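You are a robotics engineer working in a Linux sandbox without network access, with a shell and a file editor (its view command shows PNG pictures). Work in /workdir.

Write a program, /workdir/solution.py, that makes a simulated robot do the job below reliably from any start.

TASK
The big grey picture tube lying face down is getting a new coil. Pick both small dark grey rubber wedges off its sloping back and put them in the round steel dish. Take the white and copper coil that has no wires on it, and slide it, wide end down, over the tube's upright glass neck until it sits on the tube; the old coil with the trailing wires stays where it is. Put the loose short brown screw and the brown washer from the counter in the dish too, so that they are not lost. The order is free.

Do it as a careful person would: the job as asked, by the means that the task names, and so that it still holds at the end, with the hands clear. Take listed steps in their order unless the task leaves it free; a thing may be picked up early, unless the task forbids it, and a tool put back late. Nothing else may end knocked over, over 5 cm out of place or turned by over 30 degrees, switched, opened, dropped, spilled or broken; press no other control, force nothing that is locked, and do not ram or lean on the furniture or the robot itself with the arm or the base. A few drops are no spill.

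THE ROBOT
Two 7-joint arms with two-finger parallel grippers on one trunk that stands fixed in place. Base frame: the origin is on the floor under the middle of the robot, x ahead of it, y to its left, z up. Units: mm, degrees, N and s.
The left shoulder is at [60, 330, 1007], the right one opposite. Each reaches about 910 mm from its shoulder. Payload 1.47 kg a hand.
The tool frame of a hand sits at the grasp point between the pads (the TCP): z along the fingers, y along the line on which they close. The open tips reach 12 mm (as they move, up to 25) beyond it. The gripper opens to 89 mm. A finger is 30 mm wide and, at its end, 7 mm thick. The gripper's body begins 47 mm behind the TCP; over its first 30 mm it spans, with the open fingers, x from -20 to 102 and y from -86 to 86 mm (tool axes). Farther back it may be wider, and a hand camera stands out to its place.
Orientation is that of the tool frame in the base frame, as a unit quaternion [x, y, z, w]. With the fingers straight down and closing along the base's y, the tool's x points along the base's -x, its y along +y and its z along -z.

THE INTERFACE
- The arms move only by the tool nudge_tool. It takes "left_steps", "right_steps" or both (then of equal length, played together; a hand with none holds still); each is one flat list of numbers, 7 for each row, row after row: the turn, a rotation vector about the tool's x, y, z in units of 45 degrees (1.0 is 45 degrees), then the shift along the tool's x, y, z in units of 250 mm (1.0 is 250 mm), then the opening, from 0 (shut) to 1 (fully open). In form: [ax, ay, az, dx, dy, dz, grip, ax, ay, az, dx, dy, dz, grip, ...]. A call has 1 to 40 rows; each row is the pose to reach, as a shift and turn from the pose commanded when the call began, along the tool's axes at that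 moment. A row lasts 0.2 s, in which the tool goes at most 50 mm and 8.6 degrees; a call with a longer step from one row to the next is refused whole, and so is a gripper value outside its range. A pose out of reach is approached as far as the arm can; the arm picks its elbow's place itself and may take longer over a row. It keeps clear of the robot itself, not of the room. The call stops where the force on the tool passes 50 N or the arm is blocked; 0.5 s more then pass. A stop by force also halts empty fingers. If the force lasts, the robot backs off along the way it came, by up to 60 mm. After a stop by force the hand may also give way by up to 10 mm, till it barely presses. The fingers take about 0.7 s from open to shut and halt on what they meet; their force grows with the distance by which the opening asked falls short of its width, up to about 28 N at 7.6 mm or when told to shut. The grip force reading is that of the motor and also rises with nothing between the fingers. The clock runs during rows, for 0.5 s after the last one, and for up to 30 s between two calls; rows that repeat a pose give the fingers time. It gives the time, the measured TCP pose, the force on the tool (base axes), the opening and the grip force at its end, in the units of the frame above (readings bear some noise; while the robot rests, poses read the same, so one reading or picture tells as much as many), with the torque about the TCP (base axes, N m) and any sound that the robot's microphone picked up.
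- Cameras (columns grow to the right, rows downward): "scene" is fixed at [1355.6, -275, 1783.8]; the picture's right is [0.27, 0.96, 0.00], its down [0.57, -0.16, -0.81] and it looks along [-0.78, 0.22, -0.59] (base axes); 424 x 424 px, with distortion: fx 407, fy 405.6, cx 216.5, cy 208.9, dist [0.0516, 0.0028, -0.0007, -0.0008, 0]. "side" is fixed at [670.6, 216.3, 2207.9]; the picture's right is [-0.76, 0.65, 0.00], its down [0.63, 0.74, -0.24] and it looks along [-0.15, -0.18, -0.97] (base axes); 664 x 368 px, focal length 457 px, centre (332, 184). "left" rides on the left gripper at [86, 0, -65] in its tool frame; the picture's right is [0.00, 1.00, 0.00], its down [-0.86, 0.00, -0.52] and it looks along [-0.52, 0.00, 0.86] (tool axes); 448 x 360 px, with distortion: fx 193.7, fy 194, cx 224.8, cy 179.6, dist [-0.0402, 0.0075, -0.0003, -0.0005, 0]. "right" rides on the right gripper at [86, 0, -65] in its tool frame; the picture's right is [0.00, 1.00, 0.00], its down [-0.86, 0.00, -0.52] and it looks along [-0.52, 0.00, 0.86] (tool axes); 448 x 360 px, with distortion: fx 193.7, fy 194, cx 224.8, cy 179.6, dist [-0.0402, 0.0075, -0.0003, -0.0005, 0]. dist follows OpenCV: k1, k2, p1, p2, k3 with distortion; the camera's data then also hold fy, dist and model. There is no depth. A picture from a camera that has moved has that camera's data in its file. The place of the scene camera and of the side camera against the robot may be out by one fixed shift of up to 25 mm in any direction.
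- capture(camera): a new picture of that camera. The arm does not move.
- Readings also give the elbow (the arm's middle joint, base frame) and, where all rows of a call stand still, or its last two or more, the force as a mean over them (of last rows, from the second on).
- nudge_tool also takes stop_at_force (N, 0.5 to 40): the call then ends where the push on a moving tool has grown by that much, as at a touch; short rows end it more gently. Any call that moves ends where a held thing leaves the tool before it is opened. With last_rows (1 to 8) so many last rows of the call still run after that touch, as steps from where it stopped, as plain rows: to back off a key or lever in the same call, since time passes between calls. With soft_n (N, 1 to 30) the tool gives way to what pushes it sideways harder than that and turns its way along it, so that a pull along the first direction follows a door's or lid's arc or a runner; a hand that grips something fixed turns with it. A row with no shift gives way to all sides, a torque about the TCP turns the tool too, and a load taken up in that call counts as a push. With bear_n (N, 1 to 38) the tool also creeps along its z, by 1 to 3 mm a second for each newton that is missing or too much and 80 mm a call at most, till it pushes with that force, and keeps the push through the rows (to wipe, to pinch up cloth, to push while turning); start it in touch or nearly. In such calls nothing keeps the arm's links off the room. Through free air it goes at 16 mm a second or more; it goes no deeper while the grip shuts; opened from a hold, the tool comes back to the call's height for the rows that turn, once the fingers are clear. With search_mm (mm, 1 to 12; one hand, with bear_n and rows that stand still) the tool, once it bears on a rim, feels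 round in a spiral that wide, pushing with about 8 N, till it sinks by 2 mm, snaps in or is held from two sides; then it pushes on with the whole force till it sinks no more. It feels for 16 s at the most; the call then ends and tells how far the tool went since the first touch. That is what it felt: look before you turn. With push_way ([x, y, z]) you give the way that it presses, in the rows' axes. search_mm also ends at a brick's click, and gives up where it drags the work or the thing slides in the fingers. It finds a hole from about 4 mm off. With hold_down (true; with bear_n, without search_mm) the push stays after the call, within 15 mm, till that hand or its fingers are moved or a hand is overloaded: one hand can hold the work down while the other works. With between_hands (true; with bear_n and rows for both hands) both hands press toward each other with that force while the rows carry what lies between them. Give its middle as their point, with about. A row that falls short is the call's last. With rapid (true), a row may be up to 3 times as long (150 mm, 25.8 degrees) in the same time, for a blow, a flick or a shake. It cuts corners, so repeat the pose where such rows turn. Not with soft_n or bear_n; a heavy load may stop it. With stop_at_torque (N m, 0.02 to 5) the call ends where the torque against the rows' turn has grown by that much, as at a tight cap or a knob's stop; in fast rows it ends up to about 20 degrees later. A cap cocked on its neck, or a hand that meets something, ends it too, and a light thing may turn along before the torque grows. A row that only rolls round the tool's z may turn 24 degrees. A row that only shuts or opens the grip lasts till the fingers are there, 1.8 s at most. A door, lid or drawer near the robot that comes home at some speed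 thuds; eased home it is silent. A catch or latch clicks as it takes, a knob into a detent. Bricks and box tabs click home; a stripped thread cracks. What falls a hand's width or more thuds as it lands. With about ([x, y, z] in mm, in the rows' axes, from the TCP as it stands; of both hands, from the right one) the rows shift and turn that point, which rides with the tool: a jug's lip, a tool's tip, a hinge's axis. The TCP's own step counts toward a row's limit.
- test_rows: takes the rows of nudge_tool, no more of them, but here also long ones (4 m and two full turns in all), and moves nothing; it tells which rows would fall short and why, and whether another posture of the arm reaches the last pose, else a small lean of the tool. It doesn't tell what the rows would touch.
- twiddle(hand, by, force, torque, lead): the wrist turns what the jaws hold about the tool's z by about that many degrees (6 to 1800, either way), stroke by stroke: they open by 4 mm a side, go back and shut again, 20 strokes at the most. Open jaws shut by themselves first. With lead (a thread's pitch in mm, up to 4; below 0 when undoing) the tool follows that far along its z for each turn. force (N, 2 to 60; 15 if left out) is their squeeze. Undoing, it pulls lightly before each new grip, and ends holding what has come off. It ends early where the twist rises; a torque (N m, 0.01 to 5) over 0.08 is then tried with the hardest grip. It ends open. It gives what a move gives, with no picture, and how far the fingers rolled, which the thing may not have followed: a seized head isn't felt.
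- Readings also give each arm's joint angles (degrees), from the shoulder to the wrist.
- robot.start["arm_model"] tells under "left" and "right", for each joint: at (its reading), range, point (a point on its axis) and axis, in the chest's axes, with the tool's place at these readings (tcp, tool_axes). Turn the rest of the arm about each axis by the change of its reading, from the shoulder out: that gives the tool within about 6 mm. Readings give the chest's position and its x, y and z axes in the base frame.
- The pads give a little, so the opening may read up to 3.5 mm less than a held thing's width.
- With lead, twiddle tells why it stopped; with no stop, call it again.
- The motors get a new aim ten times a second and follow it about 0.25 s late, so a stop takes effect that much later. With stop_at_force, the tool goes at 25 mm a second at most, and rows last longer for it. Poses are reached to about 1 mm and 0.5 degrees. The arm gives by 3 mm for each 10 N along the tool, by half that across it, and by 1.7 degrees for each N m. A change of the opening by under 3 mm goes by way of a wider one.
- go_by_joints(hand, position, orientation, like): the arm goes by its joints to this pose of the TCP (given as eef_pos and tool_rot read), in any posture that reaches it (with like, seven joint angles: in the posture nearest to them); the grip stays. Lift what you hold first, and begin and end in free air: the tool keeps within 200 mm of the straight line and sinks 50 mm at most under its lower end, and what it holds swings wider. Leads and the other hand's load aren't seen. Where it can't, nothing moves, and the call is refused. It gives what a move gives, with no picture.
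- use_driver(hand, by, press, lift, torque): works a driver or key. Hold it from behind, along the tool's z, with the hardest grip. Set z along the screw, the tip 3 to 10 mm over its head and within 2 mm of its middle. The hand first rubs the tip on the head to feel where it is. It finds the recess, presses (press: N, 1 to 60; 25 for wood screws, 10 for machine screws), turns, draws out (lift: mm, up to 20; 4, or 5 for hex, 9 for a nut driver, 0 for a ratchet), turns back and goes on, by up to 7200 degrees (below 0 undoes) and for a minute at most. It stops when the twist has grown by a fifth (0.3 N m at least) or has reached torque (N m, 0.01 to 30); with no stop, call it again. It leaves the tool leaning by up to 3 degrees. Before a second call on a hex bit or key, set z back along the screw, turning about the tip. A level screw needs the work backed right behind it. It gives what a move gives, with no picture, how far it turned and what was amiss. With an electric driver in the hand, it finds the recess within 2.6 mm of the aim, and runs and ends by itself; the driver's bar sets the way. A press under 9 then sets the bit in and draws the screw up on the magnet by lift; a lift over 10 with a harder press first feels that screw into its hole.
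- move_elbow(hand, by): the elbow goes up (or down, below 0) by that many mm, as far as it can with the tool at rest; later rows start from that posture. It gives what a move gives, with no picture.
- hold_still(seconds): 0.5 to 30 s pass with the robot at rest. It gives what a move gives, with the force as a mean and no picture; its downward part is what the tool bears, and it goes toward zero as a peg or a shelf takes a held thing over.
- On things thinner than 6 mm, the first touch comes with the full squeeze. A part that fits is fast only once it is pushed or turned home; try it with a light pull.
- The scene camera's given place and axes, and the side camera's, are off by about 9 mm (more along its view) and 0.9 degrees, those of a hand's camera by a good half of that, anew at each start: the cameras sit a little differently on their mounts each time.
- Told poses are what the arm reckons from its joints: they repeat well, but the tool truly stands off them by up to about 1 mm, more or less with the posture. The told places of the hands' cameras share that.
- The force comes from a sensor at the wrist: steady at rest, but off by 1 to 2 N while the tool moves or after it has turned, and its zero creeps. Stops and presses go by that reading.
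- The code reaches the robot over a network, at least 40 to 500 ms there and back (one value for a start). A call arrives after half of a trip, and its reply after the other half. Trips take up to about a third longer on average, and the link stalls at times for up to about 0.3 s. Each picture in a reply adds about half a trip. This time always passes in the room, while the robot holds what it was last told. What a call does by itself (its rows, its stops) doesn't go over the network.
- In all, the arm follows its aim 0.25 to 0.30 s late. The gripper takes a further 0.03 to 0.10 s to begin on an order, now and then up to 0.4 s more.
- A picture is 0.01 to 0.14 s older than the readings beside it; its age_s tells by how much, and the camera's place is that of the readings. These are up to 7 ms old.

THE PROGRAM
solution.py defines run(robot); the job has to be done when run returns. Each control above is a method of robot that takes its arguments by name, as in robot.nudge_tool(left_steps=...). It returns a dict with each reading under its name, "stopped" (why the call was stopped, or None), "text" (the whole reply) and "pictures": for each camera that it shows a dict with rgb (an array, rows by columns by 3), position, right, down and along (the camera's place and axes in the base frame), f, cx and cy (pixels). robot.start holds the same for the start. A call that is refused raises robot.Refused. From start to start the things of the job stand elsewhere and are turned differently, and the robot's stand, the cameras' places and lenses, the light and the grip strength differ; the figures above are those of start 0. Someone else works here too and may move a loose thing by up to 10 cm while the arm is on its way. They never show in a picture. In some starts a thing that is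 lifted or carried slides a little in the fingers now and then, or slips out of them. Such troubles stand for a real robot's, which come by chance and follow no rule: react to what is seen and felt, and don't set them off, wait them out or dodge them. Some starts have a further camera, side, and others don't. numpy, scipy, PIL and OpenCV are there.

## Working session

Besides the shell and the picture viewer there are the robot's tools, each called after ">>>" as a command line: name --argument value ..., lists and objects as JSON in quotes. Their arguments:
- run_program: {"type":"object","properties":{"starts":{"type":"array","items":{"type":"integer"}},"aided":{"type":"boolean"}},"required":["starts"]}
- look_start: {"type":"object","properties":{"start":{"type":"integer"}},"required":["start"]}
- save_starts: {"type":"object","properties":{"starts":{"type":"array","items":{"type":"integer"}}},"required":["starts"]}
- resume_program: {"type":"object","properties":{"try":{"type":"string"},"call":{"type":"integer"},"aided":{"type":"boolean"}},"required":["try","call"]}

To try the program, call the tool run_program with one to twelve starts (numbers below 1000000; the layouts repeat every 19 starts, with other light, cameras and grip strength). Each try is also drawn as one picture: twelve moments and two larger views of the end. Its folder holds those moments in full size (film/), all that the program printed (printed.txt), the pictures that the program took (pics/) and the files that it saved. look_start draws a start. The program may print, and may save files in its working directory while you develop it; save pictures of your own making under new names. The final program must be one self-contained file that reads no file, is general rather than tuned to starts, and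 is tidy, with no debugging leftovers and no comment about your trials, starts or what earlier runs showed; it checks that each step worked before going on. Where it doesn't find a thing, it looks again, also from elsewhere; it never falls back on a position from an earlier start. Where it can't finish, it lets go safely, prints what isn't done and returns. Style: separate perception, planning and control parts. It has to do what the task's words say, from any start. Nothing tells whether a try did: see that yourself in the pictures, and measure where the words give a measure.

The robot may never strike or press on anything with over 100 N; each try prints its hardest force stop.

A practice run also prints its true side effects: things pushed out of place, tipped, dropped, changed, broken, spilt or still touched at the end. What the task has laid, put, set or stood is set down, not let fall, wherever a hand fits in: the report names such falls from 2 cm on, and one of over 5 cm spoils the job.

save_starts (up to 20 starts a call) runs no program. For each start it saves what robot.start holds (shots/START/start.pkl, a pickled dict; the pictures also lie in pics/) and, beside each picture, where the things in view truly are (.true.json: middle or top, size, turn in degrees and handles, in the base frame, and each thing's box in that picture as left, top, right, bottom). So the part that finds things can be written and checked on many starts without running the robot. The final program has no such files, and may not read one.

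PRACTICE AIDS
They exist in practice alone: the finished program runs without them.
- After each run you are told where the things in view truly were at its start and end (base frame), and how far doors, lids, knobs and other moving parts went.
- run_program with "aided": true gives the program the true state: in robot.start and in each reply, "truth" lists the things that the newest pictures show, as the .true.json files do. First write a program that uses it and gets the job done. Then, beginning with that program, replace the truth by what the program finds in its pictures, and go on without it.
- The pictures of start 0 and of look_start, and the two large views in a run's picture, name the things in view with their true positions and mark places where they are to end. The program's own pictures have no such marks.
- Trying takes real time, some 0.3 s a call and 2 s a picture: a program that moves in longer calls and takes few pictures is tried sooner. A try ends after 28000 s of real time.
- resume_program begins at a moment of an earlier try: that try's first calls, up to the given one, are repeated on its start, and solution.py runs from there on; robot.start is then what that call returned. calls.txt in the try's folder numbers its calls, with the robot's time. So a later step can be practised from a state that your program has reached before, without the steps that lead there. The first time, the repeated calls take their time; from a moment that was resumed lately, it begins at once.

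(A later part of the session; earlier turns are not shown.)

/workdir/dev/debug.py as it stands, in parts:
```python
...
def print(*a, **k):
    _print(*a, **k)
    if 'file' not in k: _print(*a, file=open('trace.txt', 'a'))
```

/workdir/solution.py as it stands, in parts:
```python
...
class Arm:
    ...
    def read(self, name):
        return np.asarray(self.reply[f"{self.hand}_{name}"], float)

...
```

```bash
cd /workdir; ls runs/050_start98 runs/050_start98/pics | head -80; cat runs/050_start98/calls.txt | cut -c1-220 | sed -n 1,230p
```

```text
runs/050_start98:
calls.txt
film
film.png
pics
printed.txt
solution.py

runs/050_start98/pics:
000_left.json
000_left.png
000_right.json
000_right.png
000_scene.json
000_scene.png
000_side.json
000_side.png
009_left.json
009_left.png
011_left.json
011_left.png
014_left.json
014_left.png
016_left.json
016_left.png
021_right.json
021_right.png
024_right.json
024_right.png
026_right.json
026_right.png
029_right.json
029_right.png
035_left.json
035_left.png
038_left.json
038_left.png
048_left.json
048_left.png
054_left.json
054_left.png
061_right.json
061_right.png
063_right.json
063_right.png
072_right.json
072_right.png
080_right.json
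080_right.png
084_right.json
084_right.png
087_right.json
087_right.png
094_right.json
094_right.png
116_left.json
116_left.png
118_left.json
118_left.png
120_left.json
120_left.png
123_left.json
123_left.png
127_right.json
127_right.png
129_right.json
129_right.png
132_right.json
132_right.png
134_right.json
134_right.png
140_left.json
140_left.png
142_left.json
142_left.png
149_left.json
149_left.png
151_left.json
151_left.png
155_left.json
1 3.4 s go_by_joints
2 7.2 s go_by_joints
3 8.5 s nudge_tool
4 9.8 s nudge_tool
5 11.8 s nudge_tool
6 13.5 s nudge_tool
7 13.8 s capture
8 16.7 s nudge_tool
9 17.0 s capture
10 20.1 s nudge_tool
11 20.4 s capture
12 23.6 s nudge_tool
13 24.0 s capture
14 27.0 s nudge_tool
15 28.7 s nudge_tool
16 30.3 s nudge_tool
17 30.6 s capture
18 33.7 s nudge_tool
19 34.0 s capture
20 37.1 s nudge_tool
21 37.5 s capture
22 40.7 s nudge_tool
23 41.0 s capture
24 44.3 s nudge_tool
25 70.7 s nudge_tool
26 73.8 s nudge_tool
27 74.2 s test_rows
28 74.5 s capture
29 80.7 s nudge_tool
30 81.0 s capture
31 84.2 s nudge_tool
32 88.1 s nudge_tool
33 89.3 s nudge_tool
34 90.8 s nudge_tool
35 94.5 s nudge_tool
36 102.9 s nudge_tool
37 103.3 s capture
38 104.8 s nudge_tool
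39 108.5 s nudge_tool
40 109.8 s nudge_tool
41 113.2 s nudge_tool
42 113.5 s capture
43 120.1 s nudge_tool
44 121.6 s nudge_tool
45 126.6 s nudge_tool
46 126.9 s test_rows
47 127.2 s capture
48 132.7 s nudge_tool
49 133.1 s capture
50 135.5 s nudge_tool
51 139.2 s nudge_tool
52 140.5 s nudge_tool
53 141.9 s nudge_tool
54 145.6 s nudge_tool
55 152.5 s nudge_tool
56 152.8 s capture
57 154.3 s nudge_tool
58 157.8 s nudge_tool
59 159.1 s nudge_tool
60 160.3 s nudge_tool
61 163.6 s nudge_tool
62 163.9 s capture
63 165.7 s nudge_tool
64 169.1 s nudge_tool
65 169.4 s test_rows
66 169.7 s capture
67 174.6 s nudge_tool
68 175.0 s capture
69 176.4 s nudge_tool
70 180.3 s nudge_tool
71 181.6 s nudge_tool
72 183.4 s nudge_tool
73 186.3 s nudge_tool
74 186.6 s capture
75 190.6 s nudge_tool
76 192.7 s nudge_tool
77 194.2 s nudge_tool
78 195.4 s nudge_tool
79 196.9 s nudge_tool
80 199.1 s nudge_tool
81 200.5 s nudge_tool
82 201.8 s nudge_tool
83 203.3 s nudge_tool
84 205.3 s nudge_tool
85 206.7 s nudge_tool
86 208.0 s nudge_tool
87 209.3 s nudge_tool
88 211.7 s nudge_tool
89 216.7 s nudge_tool
90 218.4 s go_by_joints
91 219.7 s nudge_tool
92 222.2 s nudge_tool
93 222.5 s capture
94 225.8 s nudge_tool
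95 226.1 s capture
96 228.6 s nudge_tool
97 228.9 s capture
98 231.7 s nudge_tool
99 232.1 s capture
100 234.6 s nudge_tool
101 236.2 s nudge_tool
102 238.1 s nudge_tool
103 238.5 s capture
104 240.9 s nudge_tool
105 241.2 s capture
106 244.1 s nudge_tool
107 244.5 s capture
108 247.5 s nudge_tool
109 247.9 s capture
110 250.9 s nudge_tool
111 267.1 s nudge_tool
112 272.6 s nudge_tool
113 273.0 s test_rows
114 273.4 s capture
115 278.2 s nudge_tool
116 278.6 s capture
117 280.0 s nudge_tool
118 283.9 s nudge_tool
119 285.1 s nudge_tool
120 286.9 s nudge_tool
121 289.8 s nudge_tool
122 290.1 s capture
123 298.8 s nudge_tool
124 299.1 s capture
125 300.6 s nudge_tool
126 305.6 s nudge_tool
127 306.0 s capture
128 308.3 s nudge_tool
129 308.7 s capture
130 310.2 s nudge_tool
131 310.6 s capture
132 317.2 s nudge_tool
133 318.5 s nudge_tool
134 320.9 s nudge_tool
135 321.3 s capture
136 325.3 s nudge_tool
137 326.8 s nudge_tool
138 331.1 s nudge_tool
139 331.4 s test_rows
140 331.8 s capture
141 336.6 s nudge_tool
142 337.0 s capture
143 338.4 s nudge_tool
144 342.2 s nudge_tool
145 343.7 s nudge_tool
146 348.3 s nudge_tool
147 350.5 s nudge_tool
148 351.9 s nudge_tool
149 356.4 s nudge_tool
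150 358.1 s nudge_tool
151 359.5 s nudge_tool
152 359.9 s capture
153 362.7 s nudge_tool
154 363.0 s capture
155 366.1 s nudge_tool
156 366.4 s capture
157 369.8 s nudge_tool
158 370.2 s capture
159 373.2 s nudge_tool
160 374.7 s nudge_tool
161 376.5 s nudge_tool
162 376.9 s capture
163 380.0 s nudge_tool
164 380.3 s capture
165 383.4 s nudge_tool
166 383.7 s capture
167 387.0 s nudge_tool
168 387.3 s capture
169 390.6 s nudge_tool
170 400.6 s nudge_tool
171 404.4 s nudge_tool
172 404.7 s test_rows
173 405.1 s capture
174 409.9 s nudge_tool
175 410.3 s capture
176 412.9 s nudge_tool
177 414.3 s nudge_tool
178 416.2 s nudge_tool
179 416.6 s test_rows
180 416.9 s capture
181 421.8 s nudge_tool
182 422.1 s capture
183 423.6 s nudge_tool
184 427.2 s nudge_tool
185 428.7 s nudge_tool
186 433.3 s nudge_tool
187 436.9 s nudge_tool
188 437.2 s capture
189 438.7 s nudge_tool
190 441.8 s nudge_tool
191 443.1 s nudge_tool
192 444.4 s nudge_tool
193 447.6 s nudge_tool
194 448.0 s capture
195 449.9 s nudge_tool
196 451.9 s nudge_tool
197 452.2 s test_rows
198 452.6 s capture
199 457.4 s nudge_tool
200 457.8 s capture
201 460.5 s nudge_tool
202 461.8 s nudge_tool
203 463.1 s nudge_tool
204 463.5 s test_rows
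205 463.8 s capture
206 468.7 s nudge_tool
207 469.1 s capture
208 470.6 s nudge_tool
209 474.3 s nudge_tool
210 475.8 s nudge_tool
211 480.4 s nudge_tool
212 483.2 s nudge_tool
213 483.5 s capture
214 485.0 s nudge_tool
215 488.2 s nudge_tool
216 489.5 s nudge_tool
217 490.8 s nudge_tool
218 493.8 s nudge_tool
219 494.1 s capture
220 498.1 s nudge_tool
```

View /workdir/runs/050_start98/film.png

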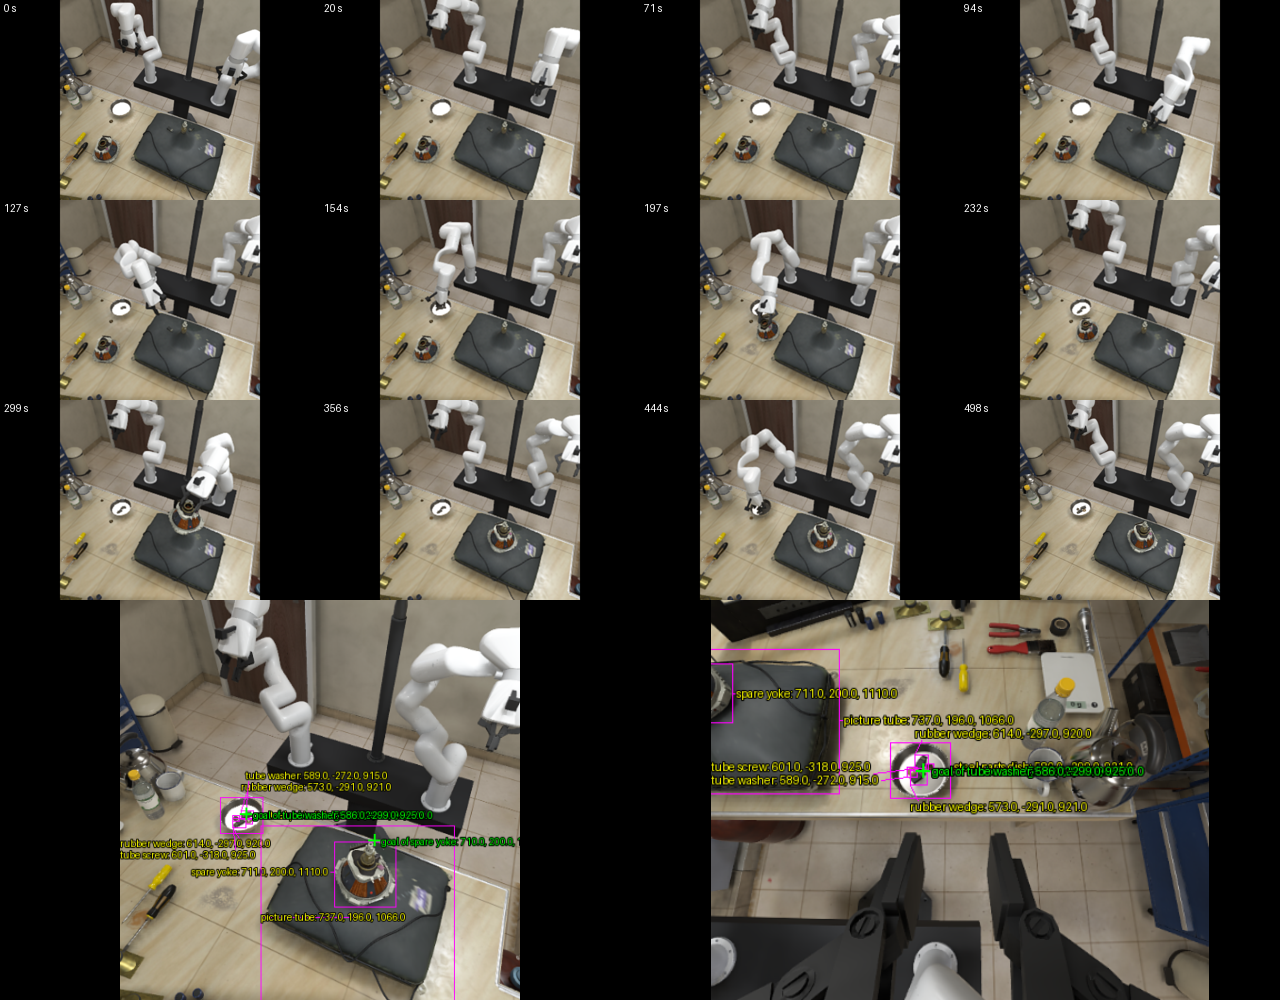

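```bash
cd /workdir && ls runs/050_start98/film runs/050_start98/pics/*.png | tr '\n' ' '; python3 - <<'E'
from PIL import Image
import glob
fs=sorted(glob.glob('runs/050_start98/film/*'))
print(fs)
E
```

```text
runs/050_start98/pics/000_left.png runs/050_start98/pics/000_right.png runs/050_start98/pics/000_scene.png runs/050_start98/pics/000_side.png runs/050_start98/pics/009_left.png runs/050_start98/pics/011_left.png runs/050_start98/pics/014_left.png runs/050_start98/pics/016_left.png runs/050_start98/pics/021_right.png runs/050_start98/pics/024_right.png runs/050_start98/pics/026_right.png runs/050_start98/pics/029_right.png runs/050_start98/pics/035_left.png runs/050_start98/pics/038_left.png runs/050_start98/pics/048_left.png runs/050_start98/pics/054_left.png runs/050_start98/pics/061_right.png runs/050_start98/pics/063_right.png runs/050_start98/pics/072_right.png runs/050_start98/pics/080_right.png runs/050_start98/pics/084_right.png runs/050_start98/pics/087_right.png runs/050_start98/pics/094_right.png runs/050_start98/pics/116_left.png runs/050_start98/pics/118_left.png runs/050_start98/pics/120_left.png runs/050_start98/pics/123_left.png runs/050_start98/pics/127_right.png runs/050_start98/pics/129_right.png runs/050_start98/pics/132_right.png runs/050_start98/pics/134_right.png runs/050_start98/pics/140_left.png runs/050_start98/pics/142_left.png runs/050_start98/pics/149_left.png runs/050_start98/pics/151_left.png runs/050_start98/pics/155_left.png runs/050_start98/pics/157_left.png runs/050_start98/pics/159_left.png runs/050_start98/pics/164_left.png runs/050_start98/pics/169_right.png runs/050_start98/pics/172_right.png runs/050_start98/pics/183_left.png runs/050_start98/pics/185_left.png runs/050_start98/pics/187_left.png runs/050_start98/pics/189_left.png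 runs/050_start98/pics/194_right.png runs/050_start98/pics/196_right.png runs/050_start98/pics/198_right.png runs/050_start98/pics/200_right.png runs/050_start98/pics/206_right.png runs/050_start98/pics/208_right.png runs/050_start98/pics/213_right.png runs/050_start98/pics/216_right.png runs/050_start98/pics/222_right.png runs/050_start98/pics/229_right.png runs/050_start98/pics/233_right.png runs/050_start98/pics/235_right.png runs/050_start98/pics/240_right.png runs/050_start98/pics/243_right.png runs/050_start98/pics/249_right.png runs/050_start98/pics/256_right.png  runs/050_start98/film: 00_0s.png 01_20s.png 02_71s.png 03_94s.png 04_127s.png 05_154s.png 06_197s.png 07_232s.png 08_299s.png 09_356s.png 10_444s.png 11_498s.png ['runs/050_start98/film/00_0s.png', 'runs/050_start98/film/01_20s.png', 'runs/050_start98/film/02_71s.png', 'runs/050_start98/film/03_94s.png', 'runs/050_start98/film/04_127s.png', 'runs/050_start98/film/05_154s.png', 'runs/050_start98/film/06_197s.png', 'runs/050_start98/film/07_232s.png', 'runs/050_start98/film/08_299s.png', 'runs/050_start98/film/09_356s.png', 'runs/050_start98/film/10_444s.png', 'runs/050_start98/film/11_498s.png']
```

```bash
cd /workdir && python3 - <<'E'
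from PIL import Image
R='runs/050_start98/'
a=Image.open(R+'film/06_197s.png').convert('RGB'); print(a.size)
b=Image.open(R+'film/07_232s.png').convert('RGB')
w,h=a.size
box=(int(w*.1),int(h*.35),int(w*.55),int(h*.8))
ims=[a.crop(box).resize((600,600),Image.LANCZOS),b.crop(box).resize((600,600),Image.LANCZOS)]
ims+=[Image.open(R+'pics/%s.png'%n).convert('RGB').resize((600,482),Image.LANCZOS) for n in ('087_right','094_right')]
o=Image.new('RGB',(1200,1082))
for i,im in enumerate(ims): o.paste(im,(600*(i%2),600*(i//2)))
o.save('pics/s98_touch.png')
E
```

```text
(640, 400)
```

View /workdir/pics/s98_touch.png

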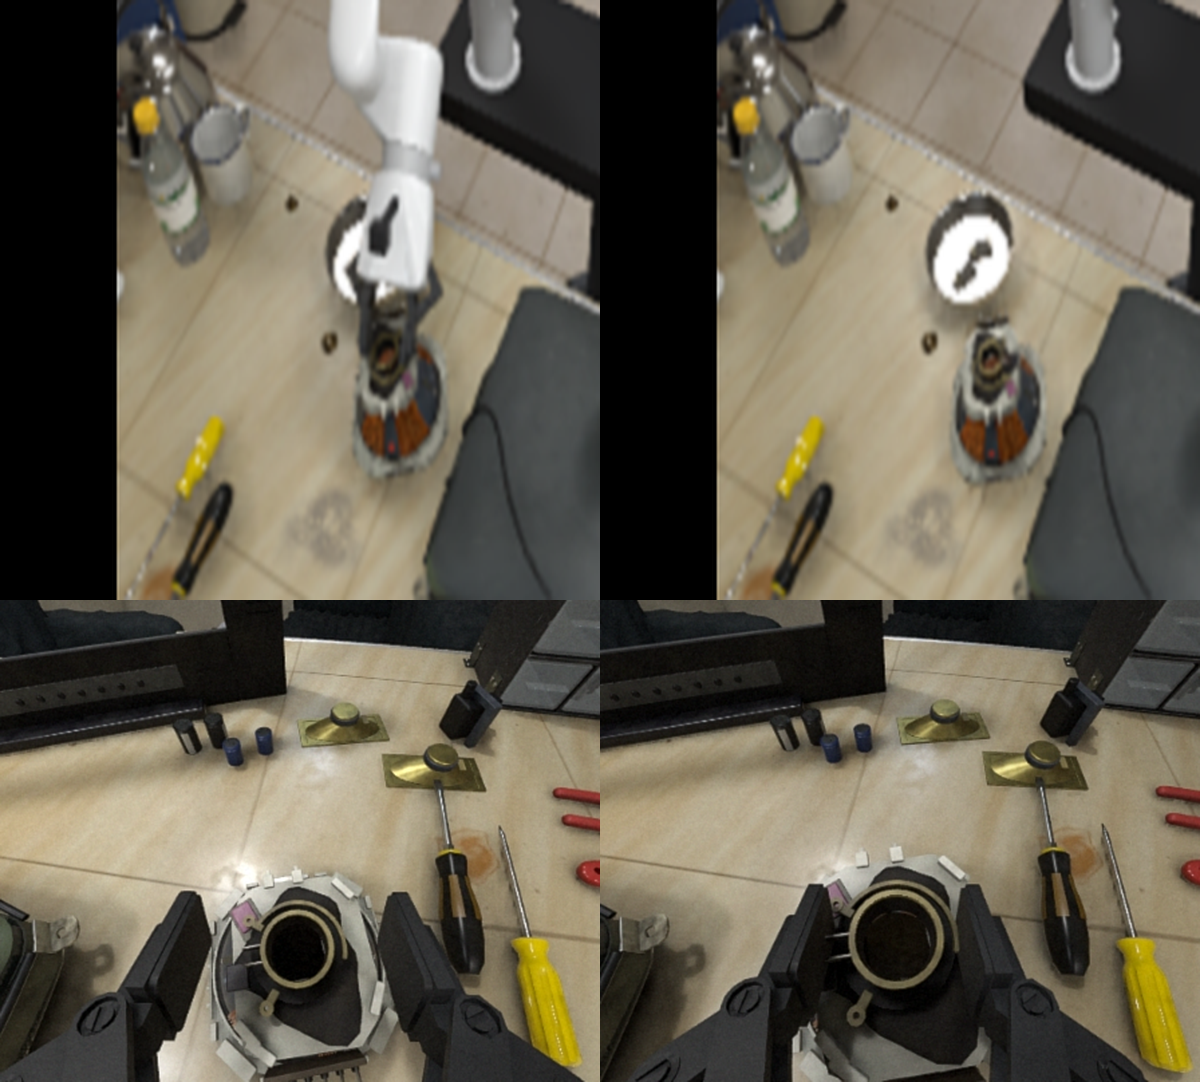

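```bash
cd /workdir && python3 - <<'E'
from PIL import Image, ImageDraw
import glob
o=Image.new('RGB',(1600,1200))
for i,s in enumerate(range(92,104)):
    f=sorted(glob.glob(f'runs/050_start{s}/film/*'))[-1]
    a=Image.open(f).convert('RGB'); w,h=a.size
    a=a.crop(((w-h)//2,0,(w+h)//2,h)).resize((400,400),Image.LANCZOS)
    ImageDraw.Draw(a).text((4,4),str(s),fill=(255,255,0))
    o.paste(a,(400*(i%4),400*(i//4)))
o.save('pics/ends_050.png')
E
md5sum solution.py bak/final_c.py runs/050_start103/solution.py; grep -n "#" solution.py | cut -c1-170; grep -n "print(" solution.py; python3 -c "import ast;ast.parse(open('solution.py').read())"
```

```text
6990091964806d5218c14dce729ee6cc  solution.py
6990091964806d5218c14dce729ee6cc  bak/final_c.py
6990091964806d5218c14dce729ee6cc  runs/050_start103/solution.py
20:WANTED = {"wedge": 2, "coil": 1, "brass": 2}  # in the order of the work
23:# Sizes of the things of the job; heights count from the thing's own foot.
27:WEDGE_BAND, WEDGE_BAND_HEIGHT = 11.0, 9.0  # the pale band, from the middle toward the thin end
28:AREA_SEEN = {"wedge": 1080.0, "brass": 450.0}  # from above, in square mm
30:SEATED_DEPTH = 67.0  # of the collar's top under the neck's tip, once the coil sits on the tube
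34:# Round marks as concentric edges: radius, sense (1 is brighter outside, 0 is either) and weight.
42:# ======================================================================================
43:# Geometry
44:# ======================================================================================
209:# ======================================================================================
210:# Perception
211:# ======================================================================================
213:# ---- the hand cameras ----
215:CAMERA_AT = np.array([86.0, 0.0, -65.0])  # in the tool frame
217:KNUCKLES = np.array([[15.0, -9.4, -23.1], [15.0, 10.15, -23.1]])  # screws on the shut fingers
415:# ---- pictures laid on level rasters ----
515:# ---- the things on the counter ----
517:DISH_GRID = Grid.around((0, 0), 66, 1.0)  # about the dish's middle
522:    kind: str             # "brass" (the screw or the washer), "wedge" or "coil"
523:    foot: np.ndarray      # the middle of its underside
524:    azimuth: float = 0.0  # of a wedge, from the thick end to the thin one
525:    slope: float = 0.0    # of its underside, upward in that direction
546:    neck: np.ndarray            # its tip
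547:    tube: np.ndarray            # raster of the tube's back
548:    clutter: np.ndarray = None  # raster of what is no part of the job
549:    extent: np.ndarray = None   # mask of the counter
550:    dish: np.ndarray = None     # the middle of its foot
551:    things: list = field(default_factory=list)    # loose things of the job outside the dish
552:    fitted: list = field(default_factory=list)    # the coil, once it sits on the tube
553:    drops: list = field(default_factory=list)     # kind and place of each thing that left a hand
554:    contents: dict = field(default_factory=dict)  # by kind, what is in the dish, as masks on DISH_GRID
555:    stored: dict = field(default_factory=lambda: {kind: [] for kind in AREA_SEEN})  # each one's area
629:# For each colour (plain, shaded, white, dark grey, copper), the log odds of each of these parts.
866:# ---- the clutter, to keep clear of ----
910:# ======================================================================================
911:# Planning
912:# ======================================================================================
917:OVER_NECK = 22.0  # of the coil's foot, before it goes down
919:# The tool's tilt, how far the fingers' rear corner stands behind the thing, and the cost.
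928:# ---- room for the arm ----
1019:# ---- grasps and set-downs ----
1048:    foot: np.ndarray  # the middle of its underside, in the tool frame
1049:    tilt: float       # the tool's tilt at which it is level
1050:    turned: float     # its azimuth less the tool's
1257:# ---- ways through the air ----
1329:# ======================================================================================
1330:# Control
1331:# ======================================================================================
1361:        self.way_out = []  # poses that lead from among the things back to free air
1473:LOOKOUTS = [  # high over the counter; surveys take these sets in turn, later ones a little aside
1483:TIP_PLAY = {"wedge": 2.5, "brass": 0.0, "coil": 3.5}  # the tips advance as the fingers shut
1484:FAILED_FITS = (IndexError, ValueError, cv2.error)  # from pictures that show too little to work on
1485:PASSES, MOST_SETBACKS = 2, 4  # setbacks for each kind of thing in a pass
1495:        self.earlier_views = []  # of the survey before
1496:        self.visits, self.grasps = [], []  # the places and the grasps that were tried
1497:        self.coil_seated = False  # whether a hand has felt the tube bear it
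1499:    # ---- looking ----
1602:    # ---- getting about ----
1657:    # ---- taking ----
1695:        if thing.fallen:  # it gives way to the fingers, or else they give way to it
1730:    # ---- setting down ----
1838:    # ---- the whole ----
1876:            print(f"Setback: {trouble}.")
1904:        print("Not in place: " + ", ".join(undone) + "." if undone else
```

View /workdir/pics/ends_050.png

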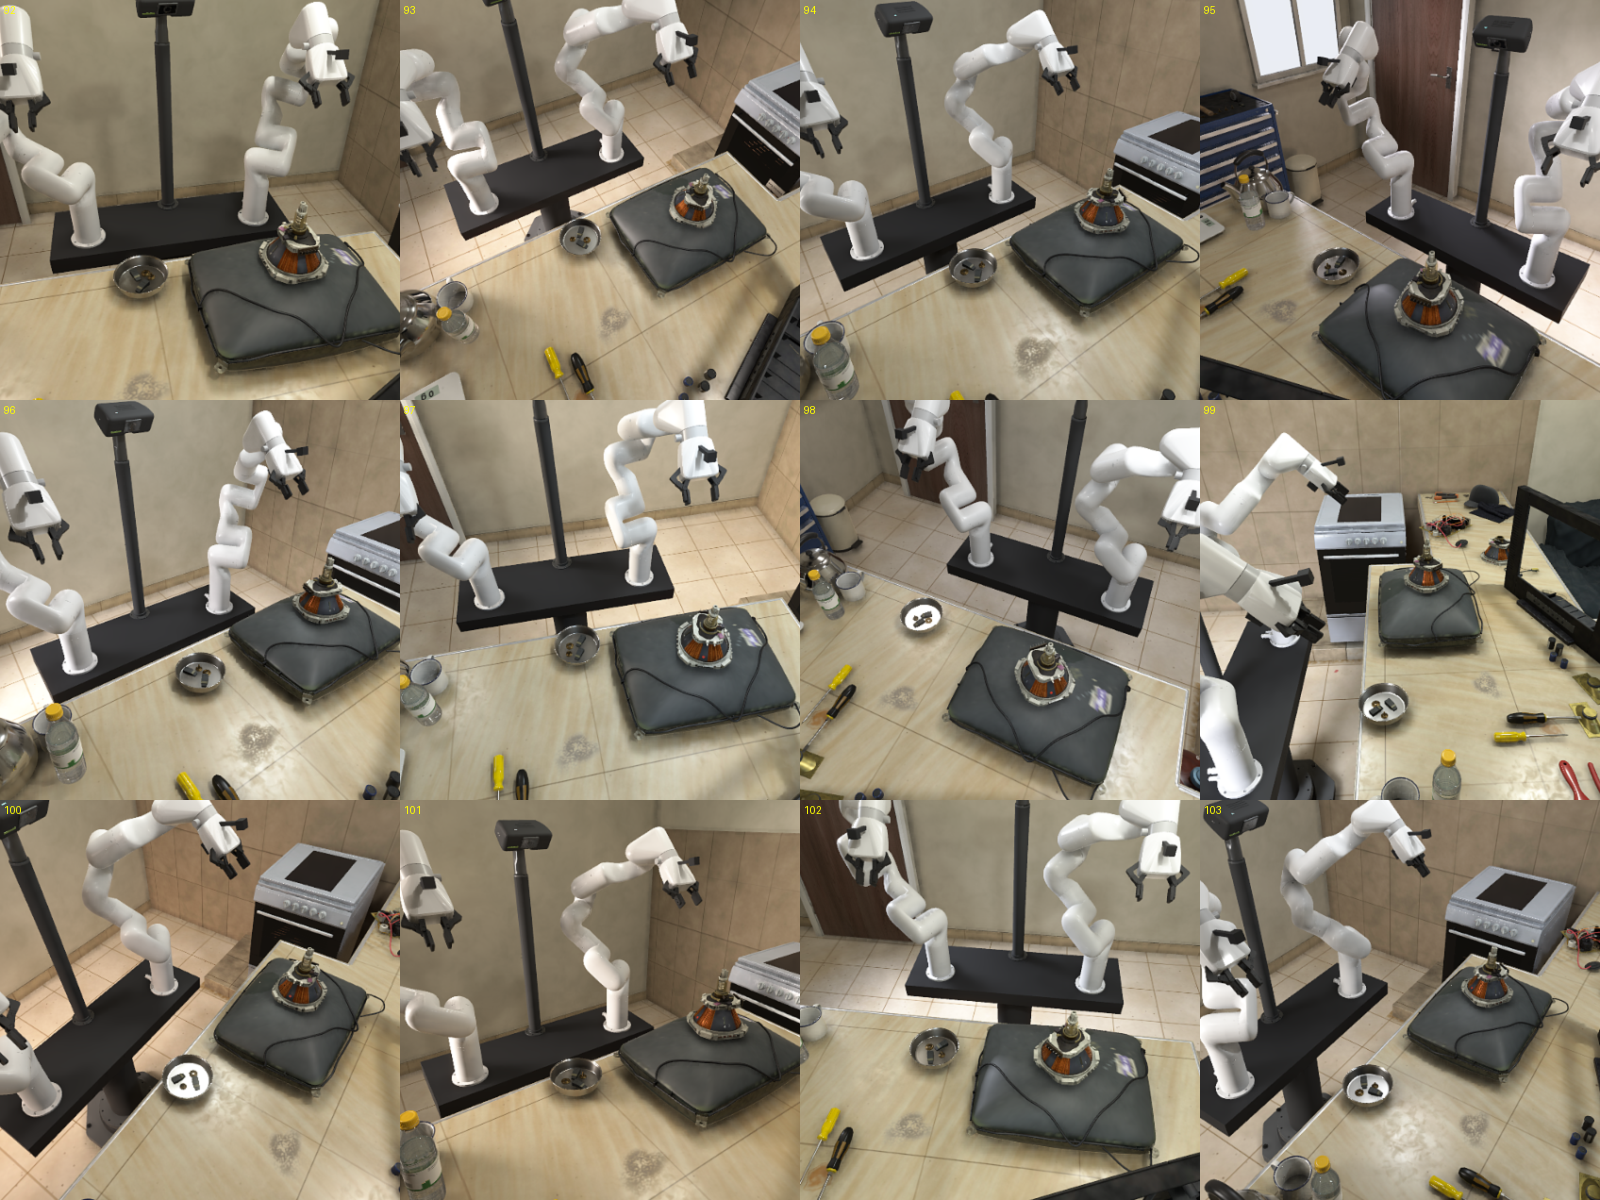

